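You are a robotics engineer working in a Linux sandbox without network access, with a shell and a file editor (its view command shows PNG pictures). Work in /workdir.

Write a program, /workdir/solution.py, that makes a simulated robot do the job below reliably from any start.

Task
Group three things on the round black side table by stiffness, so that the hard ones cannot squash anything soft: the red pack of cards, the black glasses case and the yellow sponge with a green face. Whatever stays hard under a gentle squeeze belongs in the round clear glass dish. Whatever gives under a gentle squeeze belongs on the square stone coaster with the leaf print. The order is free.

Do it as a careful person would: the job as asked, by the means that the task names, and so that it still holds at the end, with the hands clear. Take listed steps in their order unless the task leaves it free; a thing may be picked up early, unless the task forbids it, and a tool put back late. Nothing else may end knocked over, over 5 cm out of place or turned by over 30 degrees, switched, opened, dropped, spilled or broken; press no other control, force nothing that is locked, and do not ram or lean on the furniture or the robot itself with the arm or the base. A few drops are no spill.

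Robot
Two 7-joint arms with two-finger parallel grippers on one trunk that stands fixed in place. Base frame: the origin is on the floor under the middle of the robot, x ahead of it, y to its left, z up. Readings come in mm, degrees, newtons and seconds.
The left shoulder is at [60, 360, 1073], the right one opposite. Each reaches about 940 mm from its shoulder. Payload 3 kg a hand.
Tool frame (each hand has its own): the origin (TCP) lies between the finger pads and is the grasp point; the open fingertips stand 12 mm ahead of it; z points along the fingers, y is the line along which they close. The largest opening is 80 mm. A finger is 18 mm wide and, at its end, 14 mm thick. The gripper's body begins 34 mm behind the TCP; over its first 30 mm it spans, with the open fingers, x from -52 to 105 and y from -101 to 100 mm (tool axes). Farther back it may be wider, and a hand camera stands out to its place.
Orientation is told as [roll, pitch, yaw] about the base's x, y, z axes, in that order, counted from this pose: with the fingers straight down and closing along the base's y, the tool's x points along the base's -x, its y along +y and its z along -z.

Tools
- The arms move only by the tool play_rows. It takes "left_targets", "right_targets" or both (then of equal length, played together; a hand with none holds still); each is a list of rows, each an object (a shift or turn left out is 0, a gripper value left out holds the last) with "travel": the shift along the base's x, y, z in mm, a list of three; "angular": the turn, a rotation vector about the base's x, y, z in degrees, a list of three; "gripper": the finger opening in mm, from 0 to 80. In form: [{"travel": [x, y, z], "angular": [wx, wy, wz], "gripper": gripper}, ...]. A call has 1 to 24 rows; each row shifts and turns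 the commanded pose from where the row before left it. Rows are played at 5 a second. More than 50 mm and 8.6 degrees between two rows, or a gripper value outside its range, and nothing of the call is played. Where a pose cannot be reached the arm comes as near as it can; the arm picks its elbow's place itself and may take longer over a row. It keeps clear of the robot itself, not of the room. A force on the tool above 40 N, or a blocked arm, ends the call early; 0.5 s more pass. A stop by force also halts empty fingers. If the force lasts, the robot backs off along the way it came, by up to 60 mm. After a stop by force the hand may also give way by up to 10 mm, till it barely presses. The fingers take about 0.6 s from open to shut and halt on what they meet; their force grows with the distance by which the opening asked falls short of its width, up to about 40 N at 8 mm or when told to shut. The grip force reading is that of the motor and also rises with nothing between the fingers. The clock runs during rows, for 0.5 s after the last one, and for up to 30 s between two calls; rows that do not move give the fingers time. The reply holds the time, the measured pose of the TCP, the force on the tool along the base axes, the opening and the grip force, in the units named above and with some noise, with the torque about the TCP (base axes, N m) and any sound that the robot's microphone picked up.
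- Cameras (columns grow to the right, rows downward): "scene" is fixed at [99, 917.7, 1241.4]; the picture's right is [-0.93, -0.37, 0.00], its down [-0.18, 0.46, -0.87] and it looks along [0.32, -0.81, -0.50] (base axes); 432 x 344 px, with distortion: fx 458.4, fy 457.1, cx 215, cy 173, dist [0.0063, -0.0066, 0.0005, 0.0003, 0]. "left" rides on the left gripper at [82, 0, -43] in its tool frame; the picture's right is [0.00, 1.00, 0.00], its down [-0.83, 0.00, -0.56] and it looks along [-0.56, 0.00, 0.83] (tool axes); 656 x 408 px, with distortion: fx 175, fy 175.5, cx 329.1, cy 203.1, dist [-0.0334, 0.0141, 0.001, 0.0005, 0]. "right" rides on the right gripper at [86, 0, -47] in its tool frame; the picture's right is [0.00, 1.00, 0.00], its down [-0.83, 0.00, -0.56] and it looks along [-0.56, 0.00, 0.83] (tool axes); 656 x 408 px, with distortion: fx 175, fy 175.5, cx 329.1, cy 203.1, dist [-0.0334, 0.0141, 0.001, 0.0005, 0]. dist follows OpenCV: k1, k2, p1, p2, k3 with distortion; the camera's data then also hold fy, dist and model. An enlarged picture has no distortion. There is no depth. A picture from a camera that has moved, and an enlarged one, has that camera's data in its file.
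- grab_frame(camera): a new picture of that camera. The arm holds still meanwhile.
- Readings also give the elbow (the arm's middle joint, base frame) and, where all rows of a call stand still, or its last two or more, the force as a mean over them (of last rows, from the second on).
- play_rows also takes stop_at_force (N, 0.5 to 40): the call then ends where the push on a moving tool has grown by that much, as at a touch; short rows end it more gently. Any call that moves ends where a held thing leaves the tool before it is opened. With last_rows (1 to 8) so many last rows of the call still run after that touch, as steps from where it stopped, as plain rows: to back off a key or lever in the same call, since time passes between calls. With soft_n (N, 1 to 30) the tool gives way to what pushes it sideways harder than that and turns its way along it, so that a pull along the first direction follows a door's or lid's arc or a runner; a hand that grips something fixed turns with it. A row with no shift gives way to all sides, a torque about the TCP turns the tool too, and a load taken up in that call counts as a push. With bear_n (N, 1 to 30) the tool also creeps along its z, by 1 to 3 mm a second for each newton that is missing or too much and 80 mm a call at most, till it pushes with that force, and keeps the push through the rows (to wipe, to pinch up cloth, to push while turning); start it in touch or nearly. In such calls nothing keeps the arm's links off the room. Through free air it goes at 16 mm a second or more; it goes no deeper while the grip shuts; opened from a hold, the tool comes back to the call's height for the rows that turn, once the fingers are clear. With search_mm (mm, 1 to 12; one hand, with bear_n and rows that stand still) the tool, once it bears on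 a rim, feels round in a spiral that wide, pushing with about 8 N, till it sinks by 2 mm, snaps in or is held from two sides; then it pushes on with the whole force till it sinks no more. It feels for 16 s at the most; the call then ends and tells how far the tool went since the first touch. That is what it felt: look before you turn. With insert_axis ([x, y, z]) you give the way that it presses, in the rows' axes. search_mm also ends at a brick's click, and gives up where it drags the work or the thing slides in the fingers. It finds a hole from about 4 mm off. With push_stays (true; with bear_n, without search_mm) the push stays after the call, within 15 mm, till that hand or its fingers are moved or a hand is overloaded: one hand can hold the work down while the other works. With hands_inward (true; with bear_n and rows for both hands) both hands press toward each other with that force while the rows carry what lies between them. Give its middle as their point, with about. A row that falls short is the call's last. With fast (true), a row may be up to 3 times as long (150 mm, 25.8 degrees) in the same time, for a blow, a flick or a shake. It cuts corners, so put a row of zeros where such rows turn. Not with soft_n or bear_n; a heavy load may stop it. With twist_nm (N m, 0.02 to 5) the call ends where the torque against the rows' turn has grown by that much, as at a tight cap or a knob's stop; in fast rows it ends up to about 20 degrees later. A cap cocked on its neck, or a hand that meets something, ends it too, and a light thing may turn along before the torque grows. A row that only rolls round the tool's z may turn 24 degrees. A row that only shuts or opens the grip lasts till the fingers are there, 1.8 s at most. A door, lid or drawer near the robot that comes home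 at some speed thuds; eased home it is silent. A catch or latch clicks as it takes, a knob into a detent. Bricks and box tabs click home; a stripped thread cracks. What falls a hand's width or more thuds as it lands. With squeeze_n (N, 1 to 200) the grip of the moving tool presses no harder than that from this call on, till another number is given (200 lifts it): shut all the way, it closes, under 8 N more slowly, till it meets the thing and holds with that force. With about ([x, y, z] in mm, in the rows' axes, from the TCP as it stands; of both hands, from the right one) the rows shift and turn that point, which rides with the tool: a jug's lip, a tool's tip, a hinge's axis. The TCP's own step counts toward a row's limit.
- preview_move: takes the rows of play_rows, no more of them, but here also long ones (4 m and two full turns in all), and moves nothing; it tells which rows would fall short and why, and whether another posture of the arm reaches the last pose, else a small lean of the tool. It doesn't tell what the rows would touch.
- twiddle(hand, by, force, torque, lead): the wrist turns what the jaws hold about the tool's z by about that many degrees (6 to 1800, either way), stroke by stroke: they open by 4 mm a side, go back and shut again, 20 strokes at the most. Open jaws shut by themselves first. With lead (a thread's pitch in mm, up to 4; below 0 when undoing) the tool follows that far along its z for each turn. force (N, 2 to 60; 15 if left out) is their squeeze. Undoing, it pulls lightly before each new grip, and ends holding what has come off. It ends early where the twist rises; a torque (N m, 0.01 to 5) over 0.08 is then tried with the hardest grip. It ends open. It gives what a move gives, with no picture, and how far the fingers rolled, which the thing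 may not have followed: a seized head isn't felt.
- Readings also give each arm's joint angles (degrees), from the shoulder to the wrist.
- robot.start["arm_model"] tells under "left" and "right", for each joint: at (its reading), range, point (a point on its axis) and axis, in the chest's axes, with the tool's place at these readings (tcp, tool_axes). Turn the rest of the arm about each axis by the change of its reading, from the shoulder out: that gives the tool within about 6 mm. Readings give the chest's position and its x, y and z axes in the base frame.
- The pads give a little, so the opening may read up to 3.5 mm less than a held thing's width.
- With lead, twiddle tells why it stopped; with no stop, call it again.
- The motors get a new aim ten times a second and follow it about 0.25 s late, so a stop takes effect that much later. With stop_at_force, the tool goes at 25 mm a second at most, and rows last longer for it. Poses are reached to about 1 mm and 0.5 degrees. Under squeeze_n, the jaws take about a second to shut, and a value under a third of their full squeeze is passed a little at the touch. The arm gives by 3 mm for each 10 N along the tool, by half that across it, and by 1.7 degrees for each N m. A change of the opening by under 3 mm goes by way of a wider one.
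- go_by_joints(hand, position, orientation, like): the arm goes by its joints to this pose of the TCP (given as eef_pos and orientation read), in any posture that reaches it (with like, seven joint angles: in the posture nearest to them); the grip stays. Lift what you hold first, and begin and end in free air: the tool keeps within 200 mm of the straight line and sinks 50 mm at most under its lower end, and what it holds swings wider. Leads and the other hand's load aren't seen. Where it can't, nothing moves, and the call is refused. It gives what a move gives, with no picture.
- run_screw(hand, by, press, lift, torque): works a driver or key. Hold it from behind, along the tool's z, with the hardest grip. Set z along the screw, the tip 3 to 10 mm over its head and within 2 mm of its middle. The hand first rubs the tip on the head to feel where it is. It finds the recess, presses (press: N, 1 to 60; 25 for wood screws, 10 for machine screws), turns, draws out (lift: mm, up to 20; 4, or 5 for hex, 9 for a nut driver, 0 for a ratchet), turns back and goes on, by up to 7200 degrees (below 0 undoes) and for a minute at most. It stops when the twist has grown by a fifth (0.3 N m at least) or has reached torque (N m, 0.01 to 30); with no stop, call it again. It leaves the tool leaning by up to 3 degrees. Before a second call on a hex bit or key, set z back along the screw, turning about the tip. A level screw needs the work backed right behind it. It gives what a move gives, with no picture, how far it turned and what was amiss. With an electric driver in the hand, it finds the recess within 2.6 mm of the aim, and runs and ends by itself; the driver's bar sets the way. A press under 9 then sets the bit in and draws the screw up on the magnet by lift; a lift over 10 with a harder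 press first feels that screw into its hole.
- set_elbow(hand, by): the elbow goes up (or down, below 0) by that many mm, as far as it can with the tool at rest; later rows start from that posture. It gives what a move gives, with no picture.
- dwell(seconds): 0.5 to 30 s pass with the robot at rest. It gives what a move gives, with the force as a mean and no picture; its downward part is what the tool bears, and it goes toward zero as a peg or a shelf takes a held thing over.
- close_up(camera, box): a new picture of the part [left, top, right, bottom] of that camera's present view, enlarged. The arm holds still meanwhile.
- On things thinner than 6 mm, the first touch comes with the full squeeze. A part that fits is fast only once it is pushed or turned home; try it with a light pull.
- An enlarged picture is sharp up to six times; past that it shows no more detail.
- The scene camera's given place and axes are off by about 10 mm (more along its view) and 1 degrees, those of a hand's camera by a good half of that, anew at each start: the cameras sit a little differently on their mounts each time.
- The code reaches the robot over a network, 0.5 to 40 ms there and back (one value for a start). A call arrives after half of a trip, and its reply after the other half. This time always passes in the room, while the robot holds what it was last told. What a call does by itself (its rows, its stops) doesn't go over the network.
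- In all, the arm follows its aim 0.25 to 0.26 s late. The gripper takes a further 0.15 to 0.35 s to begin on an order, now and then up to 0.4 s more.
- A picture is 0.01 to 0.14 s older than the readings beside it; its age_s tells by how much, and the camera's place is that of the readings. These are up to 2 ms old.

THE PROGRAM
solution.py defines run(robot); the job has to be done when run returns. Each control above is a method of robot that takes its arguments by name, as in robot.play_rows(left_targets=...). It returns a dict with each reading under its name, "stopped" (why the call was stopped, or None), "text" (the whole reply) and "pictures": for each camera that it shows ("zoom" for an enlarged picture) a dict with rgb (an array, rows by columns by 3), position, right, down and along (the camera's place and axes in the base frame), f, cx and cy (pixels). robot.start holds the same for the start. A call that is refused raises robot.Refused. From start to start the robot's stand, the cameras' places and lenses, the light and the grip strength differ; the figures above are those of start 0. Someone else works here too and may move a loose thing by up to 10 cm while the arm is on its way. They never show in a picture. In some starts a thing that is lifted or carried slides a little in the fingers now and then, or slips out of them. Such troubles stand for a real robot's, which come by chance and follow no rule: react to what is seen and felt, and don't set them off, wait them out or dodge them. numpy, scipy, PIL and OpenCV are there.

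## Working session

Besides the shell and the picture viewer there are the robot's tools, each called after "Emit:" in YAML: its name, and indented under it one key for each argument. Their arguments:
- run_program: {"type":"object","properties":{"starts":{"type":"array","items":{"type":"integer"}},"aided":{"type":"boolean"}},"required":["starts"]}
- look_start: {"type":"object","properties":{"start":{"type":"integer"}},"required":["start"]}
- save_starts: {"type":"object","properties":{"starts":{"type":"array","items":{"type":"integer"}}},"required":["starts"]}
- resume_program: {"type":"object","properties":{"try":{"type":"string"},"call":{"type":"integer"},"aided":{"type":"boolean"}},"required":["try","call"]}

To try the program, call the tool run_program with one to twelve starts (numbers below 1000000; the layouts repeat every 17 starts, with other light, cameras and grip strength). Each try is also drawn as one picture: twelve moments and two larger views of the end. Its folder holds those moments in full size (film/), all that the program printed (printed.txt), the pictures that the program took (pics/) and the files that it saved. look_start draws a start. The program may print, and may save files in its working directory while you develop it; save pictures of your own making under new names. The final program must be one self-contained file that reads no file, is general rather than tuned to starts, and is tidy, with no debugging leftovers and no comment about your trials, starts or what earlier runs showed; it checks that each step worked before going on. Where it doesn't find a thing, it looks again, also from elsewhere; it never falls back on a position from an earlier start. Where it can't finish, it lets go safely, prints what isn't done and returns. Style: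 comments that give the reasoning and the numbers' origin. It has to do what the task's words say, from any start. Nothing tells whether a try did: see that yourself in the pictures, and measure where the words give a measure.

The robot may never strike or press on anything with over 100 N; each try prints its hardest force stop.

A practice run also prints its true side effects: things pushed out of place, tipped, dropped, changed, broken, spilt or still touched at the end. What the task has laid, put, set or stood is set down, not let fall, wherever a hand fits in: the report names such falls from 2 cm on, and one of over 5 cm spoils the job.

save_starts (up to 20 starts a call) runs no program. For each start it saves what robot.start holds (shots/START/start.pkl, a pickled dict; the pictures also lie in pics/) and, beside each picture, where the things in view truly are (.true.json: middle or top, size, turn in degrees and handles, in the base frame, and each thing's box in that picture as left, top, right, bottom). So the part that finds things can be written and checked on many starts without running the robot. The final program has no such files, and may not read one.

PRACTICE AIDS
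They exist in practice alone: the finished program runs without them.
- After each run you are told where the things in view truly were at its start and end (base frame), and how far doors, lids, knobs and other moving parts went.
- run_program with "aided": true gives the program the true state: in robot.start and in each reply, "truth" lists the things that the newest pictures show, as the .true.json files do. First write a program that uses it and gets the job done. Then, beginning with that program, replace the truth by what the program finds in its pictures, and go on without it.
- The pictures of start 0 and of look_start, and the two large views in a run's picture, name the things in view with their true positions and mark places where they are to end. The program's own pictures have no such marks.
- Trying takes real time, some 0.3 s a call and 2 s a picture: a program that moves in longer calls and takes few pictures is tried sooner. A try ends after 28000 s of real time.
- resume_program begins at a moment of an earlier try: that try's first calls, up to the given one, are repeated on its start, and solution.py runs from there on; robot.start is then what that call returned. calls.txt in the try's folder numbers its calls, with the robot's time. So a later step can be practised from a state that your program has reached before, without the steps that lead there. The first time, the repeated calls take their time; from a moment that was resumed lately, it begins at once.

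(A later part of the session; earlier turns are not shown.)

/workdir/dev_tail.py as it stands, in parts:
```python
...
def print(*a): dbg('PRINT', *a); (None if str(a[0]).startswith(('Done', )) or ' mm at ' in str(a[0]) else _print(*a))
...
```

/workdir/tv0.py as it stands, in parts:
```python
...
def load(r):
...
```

View /workdir/v/a.png

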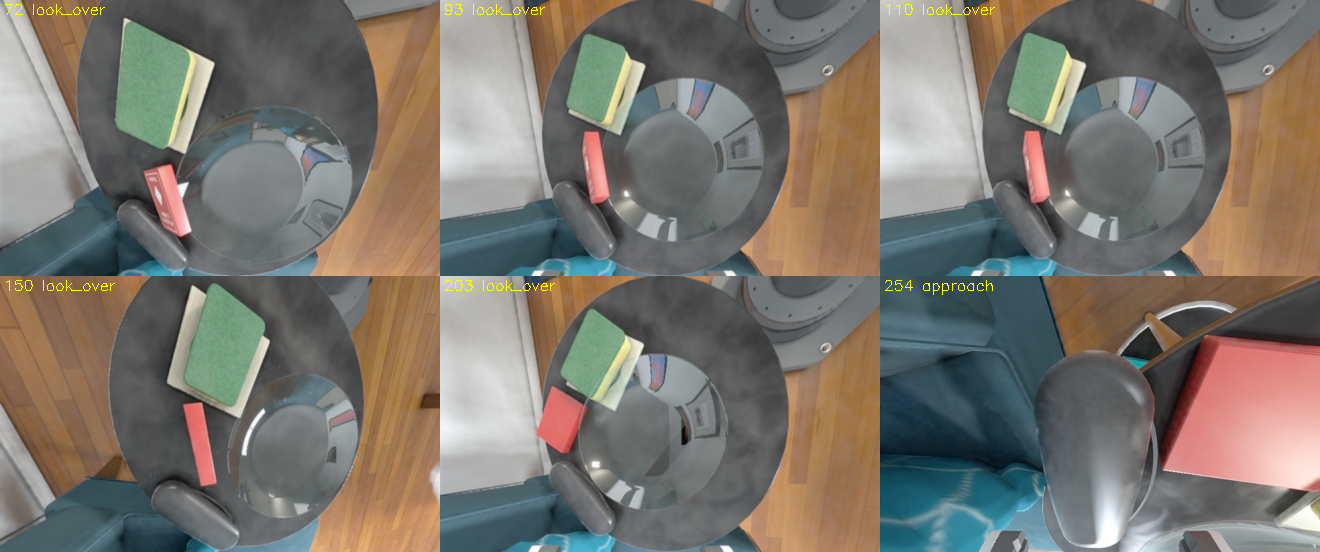

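```bash
cd /workdir && python - <<'E'
import pickle,glob,numpy as np
np.set_printoptions(precision=0,suppress=True,linewidth=200)
st,log=pickle.load(open('runs/023_start53/log.pkl','rb')); last=np.array(st['left_joint angles']); n0=0
for i,(n,t,k,o) in enumerate(log[:280]):
    if 'left_targets' in k:
        j=np.array(o['left_joint angles'])
        if abs(j-last)[[0,2]].max()>22 or j[1]<12 and abs(j-last).max()>3: print(i+1,t[:10],np.array(o['left_eef_pos']),np.array(o['left_orientation']),j)
        last=j
for f in sorted(glob.glob('runs/023_*/log.pkl')):
    st,log=pickle.load(open(f,'rb')); s=f[5:16]
    for h in('left','right'):
        J=np.array([o[h+'_joint angles'] for n,t,k,o in log if h+'_targets' in k]); s+=f' {h} j2 {J[:,1].min():.0f} j3 {J[:,2].min():.0f}..{J[:,2].max():.0f} j6 {J[:,5].min():.0f}'
    print(s)
E
```

```text
5 survey [547.   3. 806.] [  4.  -6. -10.] [ 41.  32.  -4. 117. -10.  27.  37.]
7 survey [614. 170. 765.] [-4. 38. 78.] [ -9.  41.  22. 116.  48.  33.  46.]
9 survey [652. -27. 772.] [ 5.  4. 71.] [36. 54. -4. 81. 11. 50. 97.]
13 survey [430. 358. 850.] [-0.  0. -0.] [ -1.  -2.   1. 162.   1.  20.  -0.]
45 look_over [542.  51. 769.] [-12.  -3.  38.] [ 40.  34.  -5. 127.  21.   8.  54.]
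49 approach p [430. 359. 850.] [ 0. -0. -0.] [ 19.  -1. -19. 162.  -2.  20.   1.]
71 look_over [541.  51. 767.] [-12.  -3.  38.] [ 50.  35. -12. 126.  39.  10.  41.]
75 approach p [618.  34. 717.] [  14.   -4. -105.] [ 27.  48.   3. 110.  -8.   7. -69.]
91 look_over [604. 119. 740.] [-22.  10.  17.] [ 11.  41.  11. 115.  42.  24.  -1.]
94 look_over [542.  53. 770.] [-12.  -3.  39.] [ 46.  34.  -9. 126.  33.   9.  45.]
98 approach p [429. 360. 849.] [-0. -0.  0.] [ 31.  -2. -32. 162.  -2.  19.   1.]
109 look_over [604. 130. 749.] [-19.  20.  34.] [ 27.  40.  -8. 112.  59.  38.   7.]
111 look_over [543.  51. 767.] [-12.  -3.  38.] [ 56.  37. -18. 124.  50.  13.  33.]
115 approach p [624.  26. 722.] [  16.   -5. -107.] [ 30.  48.   1. 110.   2.   6. -78.]
132 look_over [543.  50. 768.] [-12.  -3.  39.] [ 47.  35. -10. 126.  34.  10.  45.]
136 slide_clea [429. 360. 852.] [ 0. -0. -0.] [ 32.  -2. -33. 162.  -4.  20.   3.]
145 look_over [605. 128. 751.] [-19.  20.  34.] [ 28.  40.  -9. 112.  59.  39.   8.]
147 look_over [542.  52. 769.] [-12.  -3.  39.] [ 56.  36. -18. 124.  49.  13.  34.]
151 approach p [429. 360. 848.] [ 0. -0. -0.] [ 49.  -2. -50. 162.  -4.  19.   3.]
166 look_over [602. 129. 749.] [-19.  20.  34.] [ 36.  42. -17. 112.  65.  43.   5.]
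168 look_over [542.  49. 768.] [-12.  -3.  38.] [ 62.  38. -23. 123.  56.  16.  29.]
172 approach p [428. 361. 852.] [ 0. -0.  0.] [ 59.  -4. -62. 162. -11.  20.   7.]
187 look_over [600. 128. 749.] [-19.  20.  34.] [ 42.  43. -24. 112.  70.  46.   3.]
189 look_over [542.  52. 770.] [-12.  -3.  39.] [ 69.  40. -30. 122.  62.  19.  26.]
193 slide_clea [429. 358. 850.] [-0.  0. -0.] [ 72.  -5. -76. 161. -13.  21.   9.]
202 look_over [604. 129. 751.] [-19.  20.  34.] [ 45.  45. -28. 111.  72.  49.   2.]
204 look_over [542.  50. 768.] [-12.  -3.  38.] [ 72.  42. -34. 122.  67.  21.  23.]
217 look_over [544.  51. 767.] [-12.  -3.  38.] [ 65.  39. -26. 122.  60.  17.  26.]
221 slide_clea [430. 358. 850.] [0. 0. 0.] [ 64.  -3. -66. 161.  -9.  20.   6.]
230 look_over [604. 129. 751.] [-19.  20.  34.] [ 42.  43. -24. 111.  69.  47.   3.]
232 look_over [544.  51. 769.] [-12.  -3.  39.] [ 68.  40. -29. 122.  61.  19.  26.]
236 slide_clea [431. 359. 850.] [-0. -0.  0.] [ 72.  -4. -75. 161. -11.  20.   8.]
245 look_over [604. 130. 748.] [-19.  20.  34.] [ 45.  45. -28. 111.  72.  49.   2.]
247 look_over [542.  50. 769.] [-12.  -3.  38.] [ 71.  42. -33. 122.  66.  21.  23.]
251 approach g [431. 359. 850.] [ 0. -0.  0.] [ 77.  -6. -80. 161. -17.  20.  12.]
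274 look_over [604. 129. 748.] [-19.  20.  34.] [ 153.  -54. -137.  116.  -17.   24.   56.]
276 look_over [542.  53. 769.] [-12.  -3.  38.] [ 164.  -47. -137.  121.  -72.   26.  119.]
278 look_over [633.   7. 763.] [11.  7. 42.] [164. -97. -95.  77. -87.  93. 103.]
280 approach g [428. 357. 852.] [-0.  0.  0.] [ 80. -73. -93. 154. -85.  74.  53.]
023_start40 left j2 -2 j3 -33..40 j6 -21 right j2 -2 j3 -9..36 j6 15
023_start51 left j2 -2 j3 -43..38 j6 -23 right j2 -2 j3 -7..30 j6 15
023_start53 left j2 -100 j3 -137..24 j6 -9 right j2 -2 j3 -8..24 j6 12
023_start55 left j2 -3 j3 -41..26 j6 2 right j2 -4 j3 -19..14 j6 20
023_start56 left j2 -2 j3 -33..25 j6 7 right j2 -2 j3 -6..21 j6 19
023_start57 left j2 -3 j3 -50..32 j6 -33 right j2 -2 j3 -6..35 j6 16
023_start58 left j2 -6 j3 -74..25 j6 -25 right j2 -3 j3 -8..28 j6 20
023_start59 left j2 -3 j3 -45..27 j6 -9 right j2 -2 j3 -6..23 j6 -7
023_start60 left j2 -3 j3 -64..29 j6 -15 right j2 -3 j3 -4..27 j6 19
023_start61 left j2 -3 j3 -23..29 j6 -24 right j2 -4 j3 -19..8 j6 17
023_start62 left j2 -2 j3 -52..28 j6 -22 right j2 -2 j3 -6..28 j6 19
023_start63 left j2 -2 j3 -28..25 j6 2 right j2 -2 j3 -5..22 j6 18
```

```bash
cd /workdir && ls && cat build.sh && wc -l p1_vision.py p2_scene.py p3_job.py dev_tail.py inject.py && cat p3_job.py
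```

```text
__pycache__
aided1.py
aided2.py
an1.py
ba0.py
ba1.py
ba2.py
build.sh
col.py
core.py
cov.py
dev_tail.py
ds.pkl
ed.py
getp.py
inject.py
lst.py
mont.py
p1_vision.py
p2_scene.py
p3_job.py
pics
runs
sh.sh
shots
solution.py
st1_0.pkl
st1_1.pkl
start0
tc1.py
tc2.py
tv0.py
tv1.py
tv2.py
tv3.py
tv4.py
tv5.py
tv6.py
tv7.py
tv8.py
tv9.py
tw0.py
tw1.py
tw2.py
tw3.py
tw4.py
tw5.py
tw6.py
tw7.py
tw8.py
tx0.py
ty0.py
ty1.py
ty2.py
ty3.py
ty4.py
ty5.py
ty6.py
ty7.py
ty8.py
tz0.py
v
xlib.py
#!/bin/sh
# ./build.sh [dev [inject.py]] -> solution.py
cat p1_vision.py p2_scene.py p3_job.py > core.py
cp core.py solution.py
if [ "$1" = dev ]; then
  if [ -n "$2" ]; then sed "/^#INJECT/r $2" dev_tail.py >> solution.py; else cat dev_tail.py >> solution.py; fi
fi
python -m py_compile solution.py
  571 p1_vision.py
  352 p2_scene.py
  491 p3_job.py
   53 dev_tail.py
   22 inject.py
 1489 total


# ------------------------------------------------------------------ the arms

class Setback(Exception):
    """A step didn't work, and the table needs a new look."""


class Arm:
    """One arm with its gripper and camera."""

    def __init__(self, robot, side):
        self.robot, self.side = robot, side
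        self.sign = 1 if side == "left" else -1
        self.shoulder = np.array(robot.start["chest position"]) + [60, self.sign * 360, 0]
        self.read(robot.start)
        self.aim = self.pose  # the commanded pose, from which the next rows count
        self.parked = False
        self.mount = np.zeros(6)
        view = View(robot.start["pictures"][side], side)
        self.lens, self.frame = view.lens, view.rgb.shape[1::-1]
        self.camera = Pose((view.position - self.pose.position) @ self.pose.axes,
                           self.pose.axes.T @ view.axes)

    def read(self, reply):
        orientation = Rotation.from_euler("xyz", reply[f"{self.side}_orientation"], degrees=True)
        self.pose = Pose(np.array(reply[f"{self.side}_eef_pos"], float),
                         orientation.as_matrix() @ DOWN)
        self.gap = reply[f"{self.side}_finger_gap"]
        self.force = np.linalg.norm(reply[f"{self.side}_contact_force"])

    def easiest_yaw(self, position):
        """The yaw at which the last joint is in the middle of its range of -209 to 119."""
        return bearing(position - self.shoulder) - self.sign * 45

    def yaw(self, position, axes):
        """The tool's yaw, counted the way round that the last joint allows."""
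        yaw = bearing(-swing(axes[:, 2], -UP) @ axes[:, 0])
        easiest = self.easiest_yaw(position)
        return easiest + (yaw - easiest + 180) % 360 - 180

    def strain(self, positions, axes):
        """A cost for poses near the end of the reach or of the wrist's turn; infinite beyond.
        The wrist lies 207 mm behind the TCP and 88 mm to the side, and gets 700 mm from
        the shoulder. The last joint keeps 12 degrees off its stops."""
        to_shoulder = self.shoulder - (positions - 207 * axes[:, 2])
        along = to_shoulder @ axes[:, 2]
        reach = np.hypot(along, np.sqrt((to_shoulder ** 2).sum(1) - along ** 2) - 88)
        twist = abs(self.yaw(positions[0], axes) - self.easiest_yaw(positions[0]))
        return np.where((reach > 700) | (twist > 152), np.inf,
                        0.005 * reach + 0.05 * np.maximum(0, reach - 660) + 0.005 * twist)

    def play(self, rows, **options):
        reply = self.robot.play_rows(**{f"{self.side}_targets": rows}, **options)
        self.read(reply)
        if reply["stopped"]:
            self.aim = self.pose
        return reply["stopped"]

    def go(self, goal, step=40, **options):
        """Go straight to the goal by so many mm a row; gives why it stopped, if it did."""
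        self.parked = False
        ends = (self.aim, goal)
        yaws = [self.yaw(pose.position, pose.axes) for pose in ends]
        leans = [turn_between(np.eye(3), swing(-UP, pose.axes[:, 2])) for pose in ends]
        shift = goal.position - self.aim.position
        angle = abs(yaws[1] - yaws[0]) + np.linalg.norm(leans[1] - leans[0])
        count = int(max(np.linalg.norm(shift) / step, angle / 8)) + 1  # 8.6 degrees is the limit
        path = [turn(lean) @ turn(yaw * UP) for lean, yaw
                in zip(np.linspace(*leans, count + 1), np.linspace(*yaws, count + 1))]
        rows = [{"travel": (shift / count).tolist(), "angular": turn_between(a, b).tolist()}
                for a, b in zip(path, path[1:])]
        for first in range(0, count, 23):
            stopped = self.play(rows[first:first + 23] + [{}], **options)  # and a row to settle
            if stopped:
                return stopped
        # Each move ends up to 1 mm off its aim by chance, so the reading is half believed.
        # A move that fell short leaves the aim where the tool is.
        belief = 0.5 if self.pose.differs_from(goal) < 4 else 1.0
        self.aim = Pose(goal.position + belief * (self.pose.position - goal.position),
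                        turn(belief * turn_between(goal.axes, self.pose.axes)) @ goal.axes)
        return None

    def grip(self, opening, seconds, **options):
        """Open or shut the fingers, give them that much time, and give the gap."""
        rows = [{"gripper": opening}] + [{}] * round(5 * seconds)
        if self.play(rows, **options):  # a thing that slides away from the first pad ends a call
            self.play(rows, **options)
        return self.gap

    def look(self, middle, radius):
        """An enlarged picture of the level circle round the middle."""
        ring = middle + radius * heading(np.arange(0, 360, 20))
        seen = ((ring - self.pose.position) @ self.pose.axes - self.camera.position
                ) @ self.camera.axes @ self.lens.T
        pixels = np.clip(seen[:, :2] / np.maximum(seen[:, 2:], 1), 0, self.frame)
        box = [int(edge) for edge in (*pixels.min(0), *pixels.max(0))]
        reply = self.robot.close_up(camera=self.side, box=box)
        return View(reply["pictures"]["zoom"], self.side, self.mount)

    def look_around(self):
        """The camera's whole picture."""
        reply = self.robot.grab_frame(camera=self.side)
        return View(reply["pictures"][self.side], self.side, self.mount)

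    def look_from(self, viewpoint, middle, radius):
        """Take the camera to the viewpoint over the middle, and look."""
        azimuth, slant, yaw, distance = np.multiply(viewpoint, (self.sign, 1, self.sign, 1))
        lean = turn(slant * heading(azimuth + 90))
        # Pitched by 18 degrees, the camera sees the whole table clear of its own fingers.
        axes = lean @ turn(yaw * UP) @ turn([0, 18, 0]) @ DOWN
        goal = Pose(middle + distance * lean[:, 2] - axes @ self.camera.position, axes)
        if distance < 300:  # so near, a rough guess of the table's height may be too rough
            self.go(goal.moved((300 - distance) * lean[:, 2]))
            self.go(goal, stop_at_force=2 * TOUCH)
        else:
            self.go(goal)
        return self.look(middle, radius)

    def park(self, table_height):
        """Wait before the shoulder, well above the table and out of the other arm's way."""
        if not self.parked:
            self.go(Pose(np.array([430, self.shoulder[1], table_height + 315]), DOWN))
            self.parked = True


# ------------------------------------------------------------------- the job

# Viewpoints, as the camera's azimuth from the table, its slant from upright, the tool's yaw
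# and the distance; the right arm mirrors them. Views from opposite sides tell heights. One place
# seen with the wrist turned half round, and a near view, tell how the camera sits on its mount.
SURVEY = ((90, 20, -100, 340), (180, 25, -10, 340), (90, 20, 80, 340))
NEAR_VIEW = (-90, 15, 70, 200)
CHECK = ((120, 18, 40, 300), (190, 24, 40, 300), (-80, 18, 40, 300))

GENTLE_SQUEEZES = (2, 5, 8, 11, 14)  # about what two fingertips use to try a fruit
FIRM_GRIP = 25
TOUCH = 2  # more than the force reading's noise, and about what slides the dish
HEADROOM = 18  # under a carried thing: it may slide a little, and shouldn't have far to fall
MOST_TRIES = 10  # for each thing
TIDYING_TRIES = 4  # after so many, a thing that is in its place is left as it lies


class Job:
    def __init__(self, robot):
        self.robot = robot
        self.arms = [Arm(robot, "left"), Arm(robot, "right")]
        self.scene = None
        self.places = {}  # where each thing belongs, once it has been squeezed
        self.set_in_place = set()  # a thing that has merely fallen into its place isn't done
        self.tries = dict.fromkeys(THINGS, 0)
        self.failed_grasps = []
        self.slid_from = []

    def use(self, arm, table_height):
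        for other in self.arms:
            if other is not arm:
                other.park(table_height)
        self.arm = arm

    # Looking

    def find_table(self):
        """Views that show the cards and the sponge: those of the start, else more."""
        views = [View(picture, camera) for camera, picture in self.robot.start["pictures"].items()]
        for arm, ahead in itertools.product(self.arms, (400, 600)):
            if rough_places(views):
                break
            # From shoulder height, turned so that the camera looks outward and inward in turn.
            axes = turn(arm.sign * (500 - ahead) * 0.6 * UP) @ turn([0, 20, 0]) @ DOWN
            arm.go(Pose(np.array([ahead, arm.sign * 200, arm.shoulder[2] - 80]), axes))
            views.append(arm.look_around())
        if not rough_places(views):
            raise Setback("the things are not in sight")
        return views

    def survey(self):
        """Look at the table from all round, calibrate the cameras on it, and find everything."""
        first_views, far, near = self.find_table(), [], []

        def estimate():
            """The rough middle of the table top, and the cards' place on it. The views of one
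            arm lie too close together to tell the height without those of the start."""
            cards, sponge = rough_places(first_views + far) or rough_places(first_views)
            return (cards + sponge) / 2 - 15 * UP, cards - 15 * UP

        middle, cards = estimate()
        for arm in self.arms:
            arm.grip(WIDEST, 0)
            self.use(arm, middle[2])
            far += [arm.look_from(viewpoint, middle, TABLE_RADIUS + 10) for viewpoint in SURVEY]
            # The print on the cards gives the calibration its best spots.
            middle, cards = estimate()
            near.append(arm.look_from(NEAR_VIEW, (middle + cards) / 2, 140))
        mounts = calibrate(far + near)
        for arm in self.arms:
            arm.mount = mounts[arm.side]
        self.scene = Scene(far, estimate()[0])
        if self.scene.missing:
            self.look_over()

    def look_over(self):
        """Find everything anew, with more and wider views if these don't show it all."""
        scene = self.scene
        arm = min(self.arms, key=lambda arm: level_distance(arm.shoulder, scene.middle))
        self.use(arm, scene.middle[2])
        views = [arm.look_from(viewpoint, scene.middle, TABLE_RADIUS) for viewpoint in CHECK]
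        scene.update(views)
        if scene.missing or scene.bodies[CASE].support < SURE_SUPPORT[CASE] - 0.1:
            scene.update([arm.look_from(viewpoint, scene.middle, TABLE_RADIUS + 60)
                          for viewpoint in SURVEY] + views)

    # Choosing

    def is_done(self, name):
        return (name in self.set_in_place and name not in self.scene.missing
                and self.scene.lies_in(name, self.places[name]))

    def others_to_come(self, name):
        """Whether another thing may still have to go into the dish."""
        return any(self.places.get(other, DISH) == DISH and not self.is_done(other)
                   and other not in self.scene.missing for other in THINGS if other != name)

    def needs_moving(self, name):
        scene = self.scene
        if name in scene.missing or self.tries[name] >= MOST_TRIES:
            return False
        if not self.is_done(name):
            return True
        if self.tries[name] >= TIDYING_TRIES or scene.is_covered(name):
            return False
        place = self.places[name]
        crowding = place == DISH and self.others_to_come(name) and not scene.leaves_room(name)
        if not crowding and scene.lies_well(name, place):
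            return False
        return self.has_sound_grasp(name)  # else tidiness isn't worth the risk of a drop

    def has_sound_grasp(self, name):
        """Whether there is one by the plan, and two grasps haven't failed where the thing lies."""
        grasp = plan_grasp(self.scene, name, self.arms, self.failed_grasps)
        failures = sum(level_distance(pose.position, self.scene.bodies[name].centre) < 35
                       for pose in self.failed_grasps)
        return grasp is not None and grasp.sound and failures < 2

    def slide_for(self, name):
        """The plan to slide the thing clear, unless two slides have left it where it lies."""
        centre = self.scene.bodies[name].centre
        if sum(level_distance(spot, centre) < 12 for spot in self.slid_from) >= 2:
            return None
        return plan_slide(self.scene, name, self.arms)

    def next_thing(self):
        """What lies on top and is easy to get at goes first, then what takes up a place or is
        known to be soft. Of the rest the thinnest is next: the fingers can set a thick thing
        beside a thin one, but not the reverse."""
        scene = self.scene

        def rank(name):
            easy = self.has_sound_grasp(name) or self.slide_for(name)
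            urgent = (scene.lies_in(name, DISH) or scene.lies_in(name, COASTER)
                      or self.places.get(name) == COASTER)
            return (scene.is_covered(name), not easy, self.tries[name] > MOST_TRIES / 2,
                    not urgent, SIZE[name][2])

        return min(filter(self.needs_moving, THINGS), default=None, key=rank)

    # Handling

    def above_all(self):
        """The height of the TCP at which the fingertips, 12 mm ahead, pass over everything."""
        return self.scene.relief().heights.max() + 12 + HEADROOM

    def slide_clear(self, name):
        """If the thing lies too close to another for a sound grasp, slide it to a free spot.
        Tells whether that was tried."""
        scene = self.scene
        plan = None if self.has_sound_grasp(name) else self.slide_for(name)
        if plan is None:
            return False
        print(f"The {name} lies too tight to grip: sliding it clear.")
        self.slid_from.append(scene.bodies[name].centre)
        arm, touch, end = plan
        self.use(arm, scene.middle[2])
        arm.go(touch.at_height(self.above_all() + 70))
        arm.grip(SLIDING_GAP, 0.6)
        arm.go(touch.at_height(self.above_all()))
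        # The rubber pads hold better than the table does, so a light press is enough.
        if arm.go(touch.moved(-10 * UP), step=4, stop_at_force=TOUCH):
            arm.go(end.moved(arm.aim.position - touch.position), step=4, bear_n=2.5 * TOUCH)
        arm.go(arm.aim.at_height(self.above_all() + 30), step=10)
        arm.grip(WIDEST, 0.6)
        return True

    def approach(self, name):
        """Bring the open fingers round the thing, with a last look from just above it."""
        scene, arms, hover = self.scene, self.arms, None
        for _ in range(4):
            grasp = plan_grasp(scene, name, arms, self.failed_grasps)
            if grasp is None:
                raise Setback("no arm can get at it")
            arm, pose, arms = grasp.arm, grasp.pose, [grasp.arm]
            back = max(45, (self.above_all() - pose.position[2]) / -pose.axes[2, 2])
            last, hover = hover, pose.moved(-back * pose.axes[:, 2])
            self.use(arm, scene.middle[2])
            if last is None:
                arm.go(hover.at_height(self.above_all() + 70))
            if arm.go(hover) or arm.pose.differs_from(hover) > 6:
                raise self.failed(grasp, "the arm didn't get there")
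            if last is not None and hover.differs_from(last) < 10:
                break
            thing = scene.bodies[name]
            others = [body for body in scene.bodies.values()
                      if body.name in THINGS and body.centre[2] > thing.centre[2]]
            seen = fit(thing, [arm.look(thing.centre, 105)], SLIDING, others)
            if seen.support < LEAST_SUPPORT[name] or level_distance(seen.centre, thing.centre) > 15:
                raise Setback("it isn't where it was seen")
            scene.bodies[name] = seen
        if arm.go(pose, stop_at_force=2 * TOUCH):
            if np.linalg.norm(arm.pose.position - pose.position) > 4:
                raise self.failed(grasp, "the fingers met something on the way down")
            arm.go(arm.aim.moved(-2 * pose.axes[:, 2]))  # so that they don't drag as they shut
        return grasp

    def failed(self, grasp, why):
        """Remember not to try that grasp again, and give the setback."""
        self.failed_grasps.append(grasp.pose)
        return Setback(why)

    def squeeze(self, name, grasp):
        """Grip the thing, and feel whether it gives. Returns its width in the lightest grip."""
        arm, width = self.arm, grasp.width
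        gaps = [arm.grip(0, 1, squeeze_n=GENTLE_SQUEEZES[0])]
        # The round case may roll between the pads, and then has any width down to its height.
        least, most = (SIZE[CASE][2] - 5, WIDEST - 2) if name == CASE else (width - 14, width + 5)
        if not least < gaps[0] < most:
            raise self.failed(grasp, f"the fingers closed to {gaps[0]:.0f} mm, not {width:.0f}")
        # One step proves nothing: a hard thing may settle between the pads, and the first touch
        # may dent a soft one ahead of the next step. So squeeze on till two steps in a row and
        # the width agree. The pads alone give under 1 mm a step, and 3.5 mm at the most.
        for force in GENTLE_SQUEEZES[1:]:
            gaps.append(arm.grip(0, 1, squeeze_n=force))
            if arm.force > 3 * TOUCH:  # pads on a slanted face drive the thing down and aside
                raise self.failed(grasp, "the grip wedges")
            signs = [*(np.diff(gaps[-3:]) < -1.5), gaps[-1] < min(width, SIZE[name][1]) - 7]
            if len(signs) == 3 and len(set(signs)) == 1:
                break
        else:
            if any(signs[:2]) and name not in self.places:
                raise self.failed(grasp, "the squeeze was unclear")
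        if name not in self.places:
            self.places[name] = COASTER if all(signs) else DISH
            print(f"The {name} {'gives' if all(signs) else 'stays hard'}: {gaps[0]:.0f} mm at "
                  f"{GENTLE_SQUEEZES[0]} N, {gaps[-1]:.0f} mm at {force} N.")
        if self.places[name] == DISH:
            arm.grip(0, 0.6, squeeze_n=FIRM_GRIP)
        return gaps[0]

    def carry_to(self, goal, **options):
        """Move with a thing in the fingers, which shut as soon as it leaves them."""
        gap = self.arm.gap
        stopped = self.arm.go(goal, **options)
        if self.arm.gap < 0.6 * gap or "left the tool" in (stopped or ""):
            raise Setback("it slipped out of the fingers")
        return stopped

    def check_place(self, place, hold):
        """Look past the held thing: is the place still where it was?"""
        arm, scene = self.arm, self.scene
        last = scene.bodies[place]
        hiders = [arm.pose.carrying(hold)] + [
            scene.bodies[name] for name in THINGS if name != hold.name and name in scene.bodies]
        seen = scene.search(place, [arm.look_around()], SLIDING, hiders)
        return seen.support >= LEAST_SUPPORT[place] and level_distance(seen.centre, last.centre) < 8

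    def try_hold(self, name, grasp):
        """Take the thing's weight before lifting it high: a hard thing that is
        held too near its top creeps out of the fingers, and the gap shrinks."""
        arm, gap = self.arm, self.arm.gap
        stopped = arm.go(arm.aim.moved(12 * UP), step=6)
        if stopped or arm.gap < (gap - 3 if self.places[name] == DISH else 0.6 * gap):
            raise self.failed(grasp, "the grip didn't hold")

    def transport(self, name, grasp, opening):
        """Carry the gripped thing over its place; gives the pose at which it should rest."""
        arm, scene, place = self.arm, self.scene, self.places[name]
        origin, thing = arm.aim, scene.bodies[name]
        # The shutting pads have turned the thing square to them.
        axes = origin.axes.T @ thing.axes
        across = axes[:, abs(axes[1]).argmax()]
        if name == CASE:  # the gap tells which way it has rolled
            across = axes[:, 1 if arm.gap > np.mean(SIZE[CASE][1:]) else 2]
        hold = replace(thing, centre=(thing.centre - origin.position) @ origin.axes,
                       axes=swing(across, np.copysign([0, 1.0, 0], across[1])) @ axes)
        leave_room = place == DISH and self.others_to_come(name) and not any(
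            self.is_done(other) and self.places[other] == DISH for other in THINGS if other != name)
        release = plan_release(scene, hold, place, arm, opening, leave_room)
        if release is None:
            raise Setback(f"this arm doesn't reach the {place}")
        height = scene.relief(name).heights.max() + HEADROOM + max(
            pose.position[2] - pose.carrying(hold).bottom() for pose in (origin, release))
        self.try_hold(name, grasp)
        self.set_in_place.discard(name)
        if self.carry_to(origin.at_height(height), step=20):
            raise Setback("it didn't lift freely")
        stopped = self.carry_to(release.at_height(height), step=20)
        # A place that can't be seen past the thing gets a look with empty hands. If that keeps
        # happening, the last sight of it stands, and the touch will tell.
        if stopped or not (self.check_place(place, hold) or self.tries[name] > 2):
            self.carry_to(origin.at_height(height), step=20)
            raise Setback(f"the way is blocked, or the {place} has moved")
        scene.bodies[name] = release.carrying(hold)
        return release

    def set_down(self, release):
        """Lower the thing till it rests."""
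        lowest = release.at_height(self.scene.middle[2])
        self.carry_to(lowest, step=4, stop_at_force=TOUCH)
        if self.arm.pose.position[2] > release.position[2] + 12:
            # It hangs lower or askew in the fingers, or has caught on an edge: ease it home.
            self.carry_to(release, step=4, stop_at_force=3 * TOUCH)

    def withdraw(self, opening, seconds):
        """Open the fingers, and draw them back slowly enough not to take anything along.
        They are wide open before they are high enough for a thing to fall far."""
        arm = self.arm
        arm.grip(opening, seconds)
        back = -arm.aim.axes[:, 2]
        arm.go(arm.aim.moved(12 * back), step=10)
        arm.grip(WIDEST, 0.4)
        arm.go(arm.aim.moved(38 * back), step=10)
        arm.go(arm.aim.at_height(max(arm.aim.position[2], self.scene.middle[2] + 130)))

    def let_go(self):
        """After a setback: leave whatever is still in the fingers on what lies below, and rise."""
        arm = self.arm
        arm.play([{}] * 8)  # time for fingers that have lost their thing to shut
        holding = 2 < arm.gap < WIDEST - 3
        if holding:
            arm.go(arm.aim.at_height(self.scene.middle[2]), step=4, stop_at_force=TOUCH)
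        self.withdraw(WIDEST, 2 if holding else 0)

    def move(self, name):
        grasp = self.approach(name)
        gap = self.squeeze(name, grasp)
        # A soft thing needs the fingers wide open, and time to swell back, or it rides up on
        # them. Beside a hard one they open only a little, to keep off the dish's wall.
        soft = self.places[name] == COASTER
        opening = WIDEST if soft else min(WIDEST, gap + 8)
        self.set_down(self.transport(name, grasp, opening))
        self.withdraw(opening, 2 if soft else 0.4)
        self.set_in_place.add(name)

    def work(self):
        self.survey()
        while not {DISH, COASTER} - self.scene.bodies.keys():
            name = self.next_thing()
            if name is None:
                return
            self.tries[name] += 1
            try:
                if not self.slide_clear(name):
                    self.move(name)
            except (Setback, self.robot.Refused) as setback:
                print(f"The {name} needs another try: {setback}.")
                self.let_go()
            self.look_over()
        raise Setback("the dish or the coaster is not in sight")

    def report(self):
        for name in THINGS:
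            if self.scene is None or name in self.scene.missing:
                print(f"NOT DONE: the {name} was not found.")
            elif not self.is_done(name):
                print(f"NOT DONE: the {name} has not been set down in its place.")
            else:
                print(f"Done: the {name} rests in its place, the {self.places[name]}.")


def run(robot):
    job = Job(robot)
    try:
        job.work()
    except Exception as trouble:  # whatever it is, nothing may be left in the fingers
        print(f"Stopping: {trouble}.")
        if job.scene is not None:
            job.let_go()
    if job.scene is not None:
        for arm in job.arms:
            arm.park(job.scene.middle[2])
    job.report()
```

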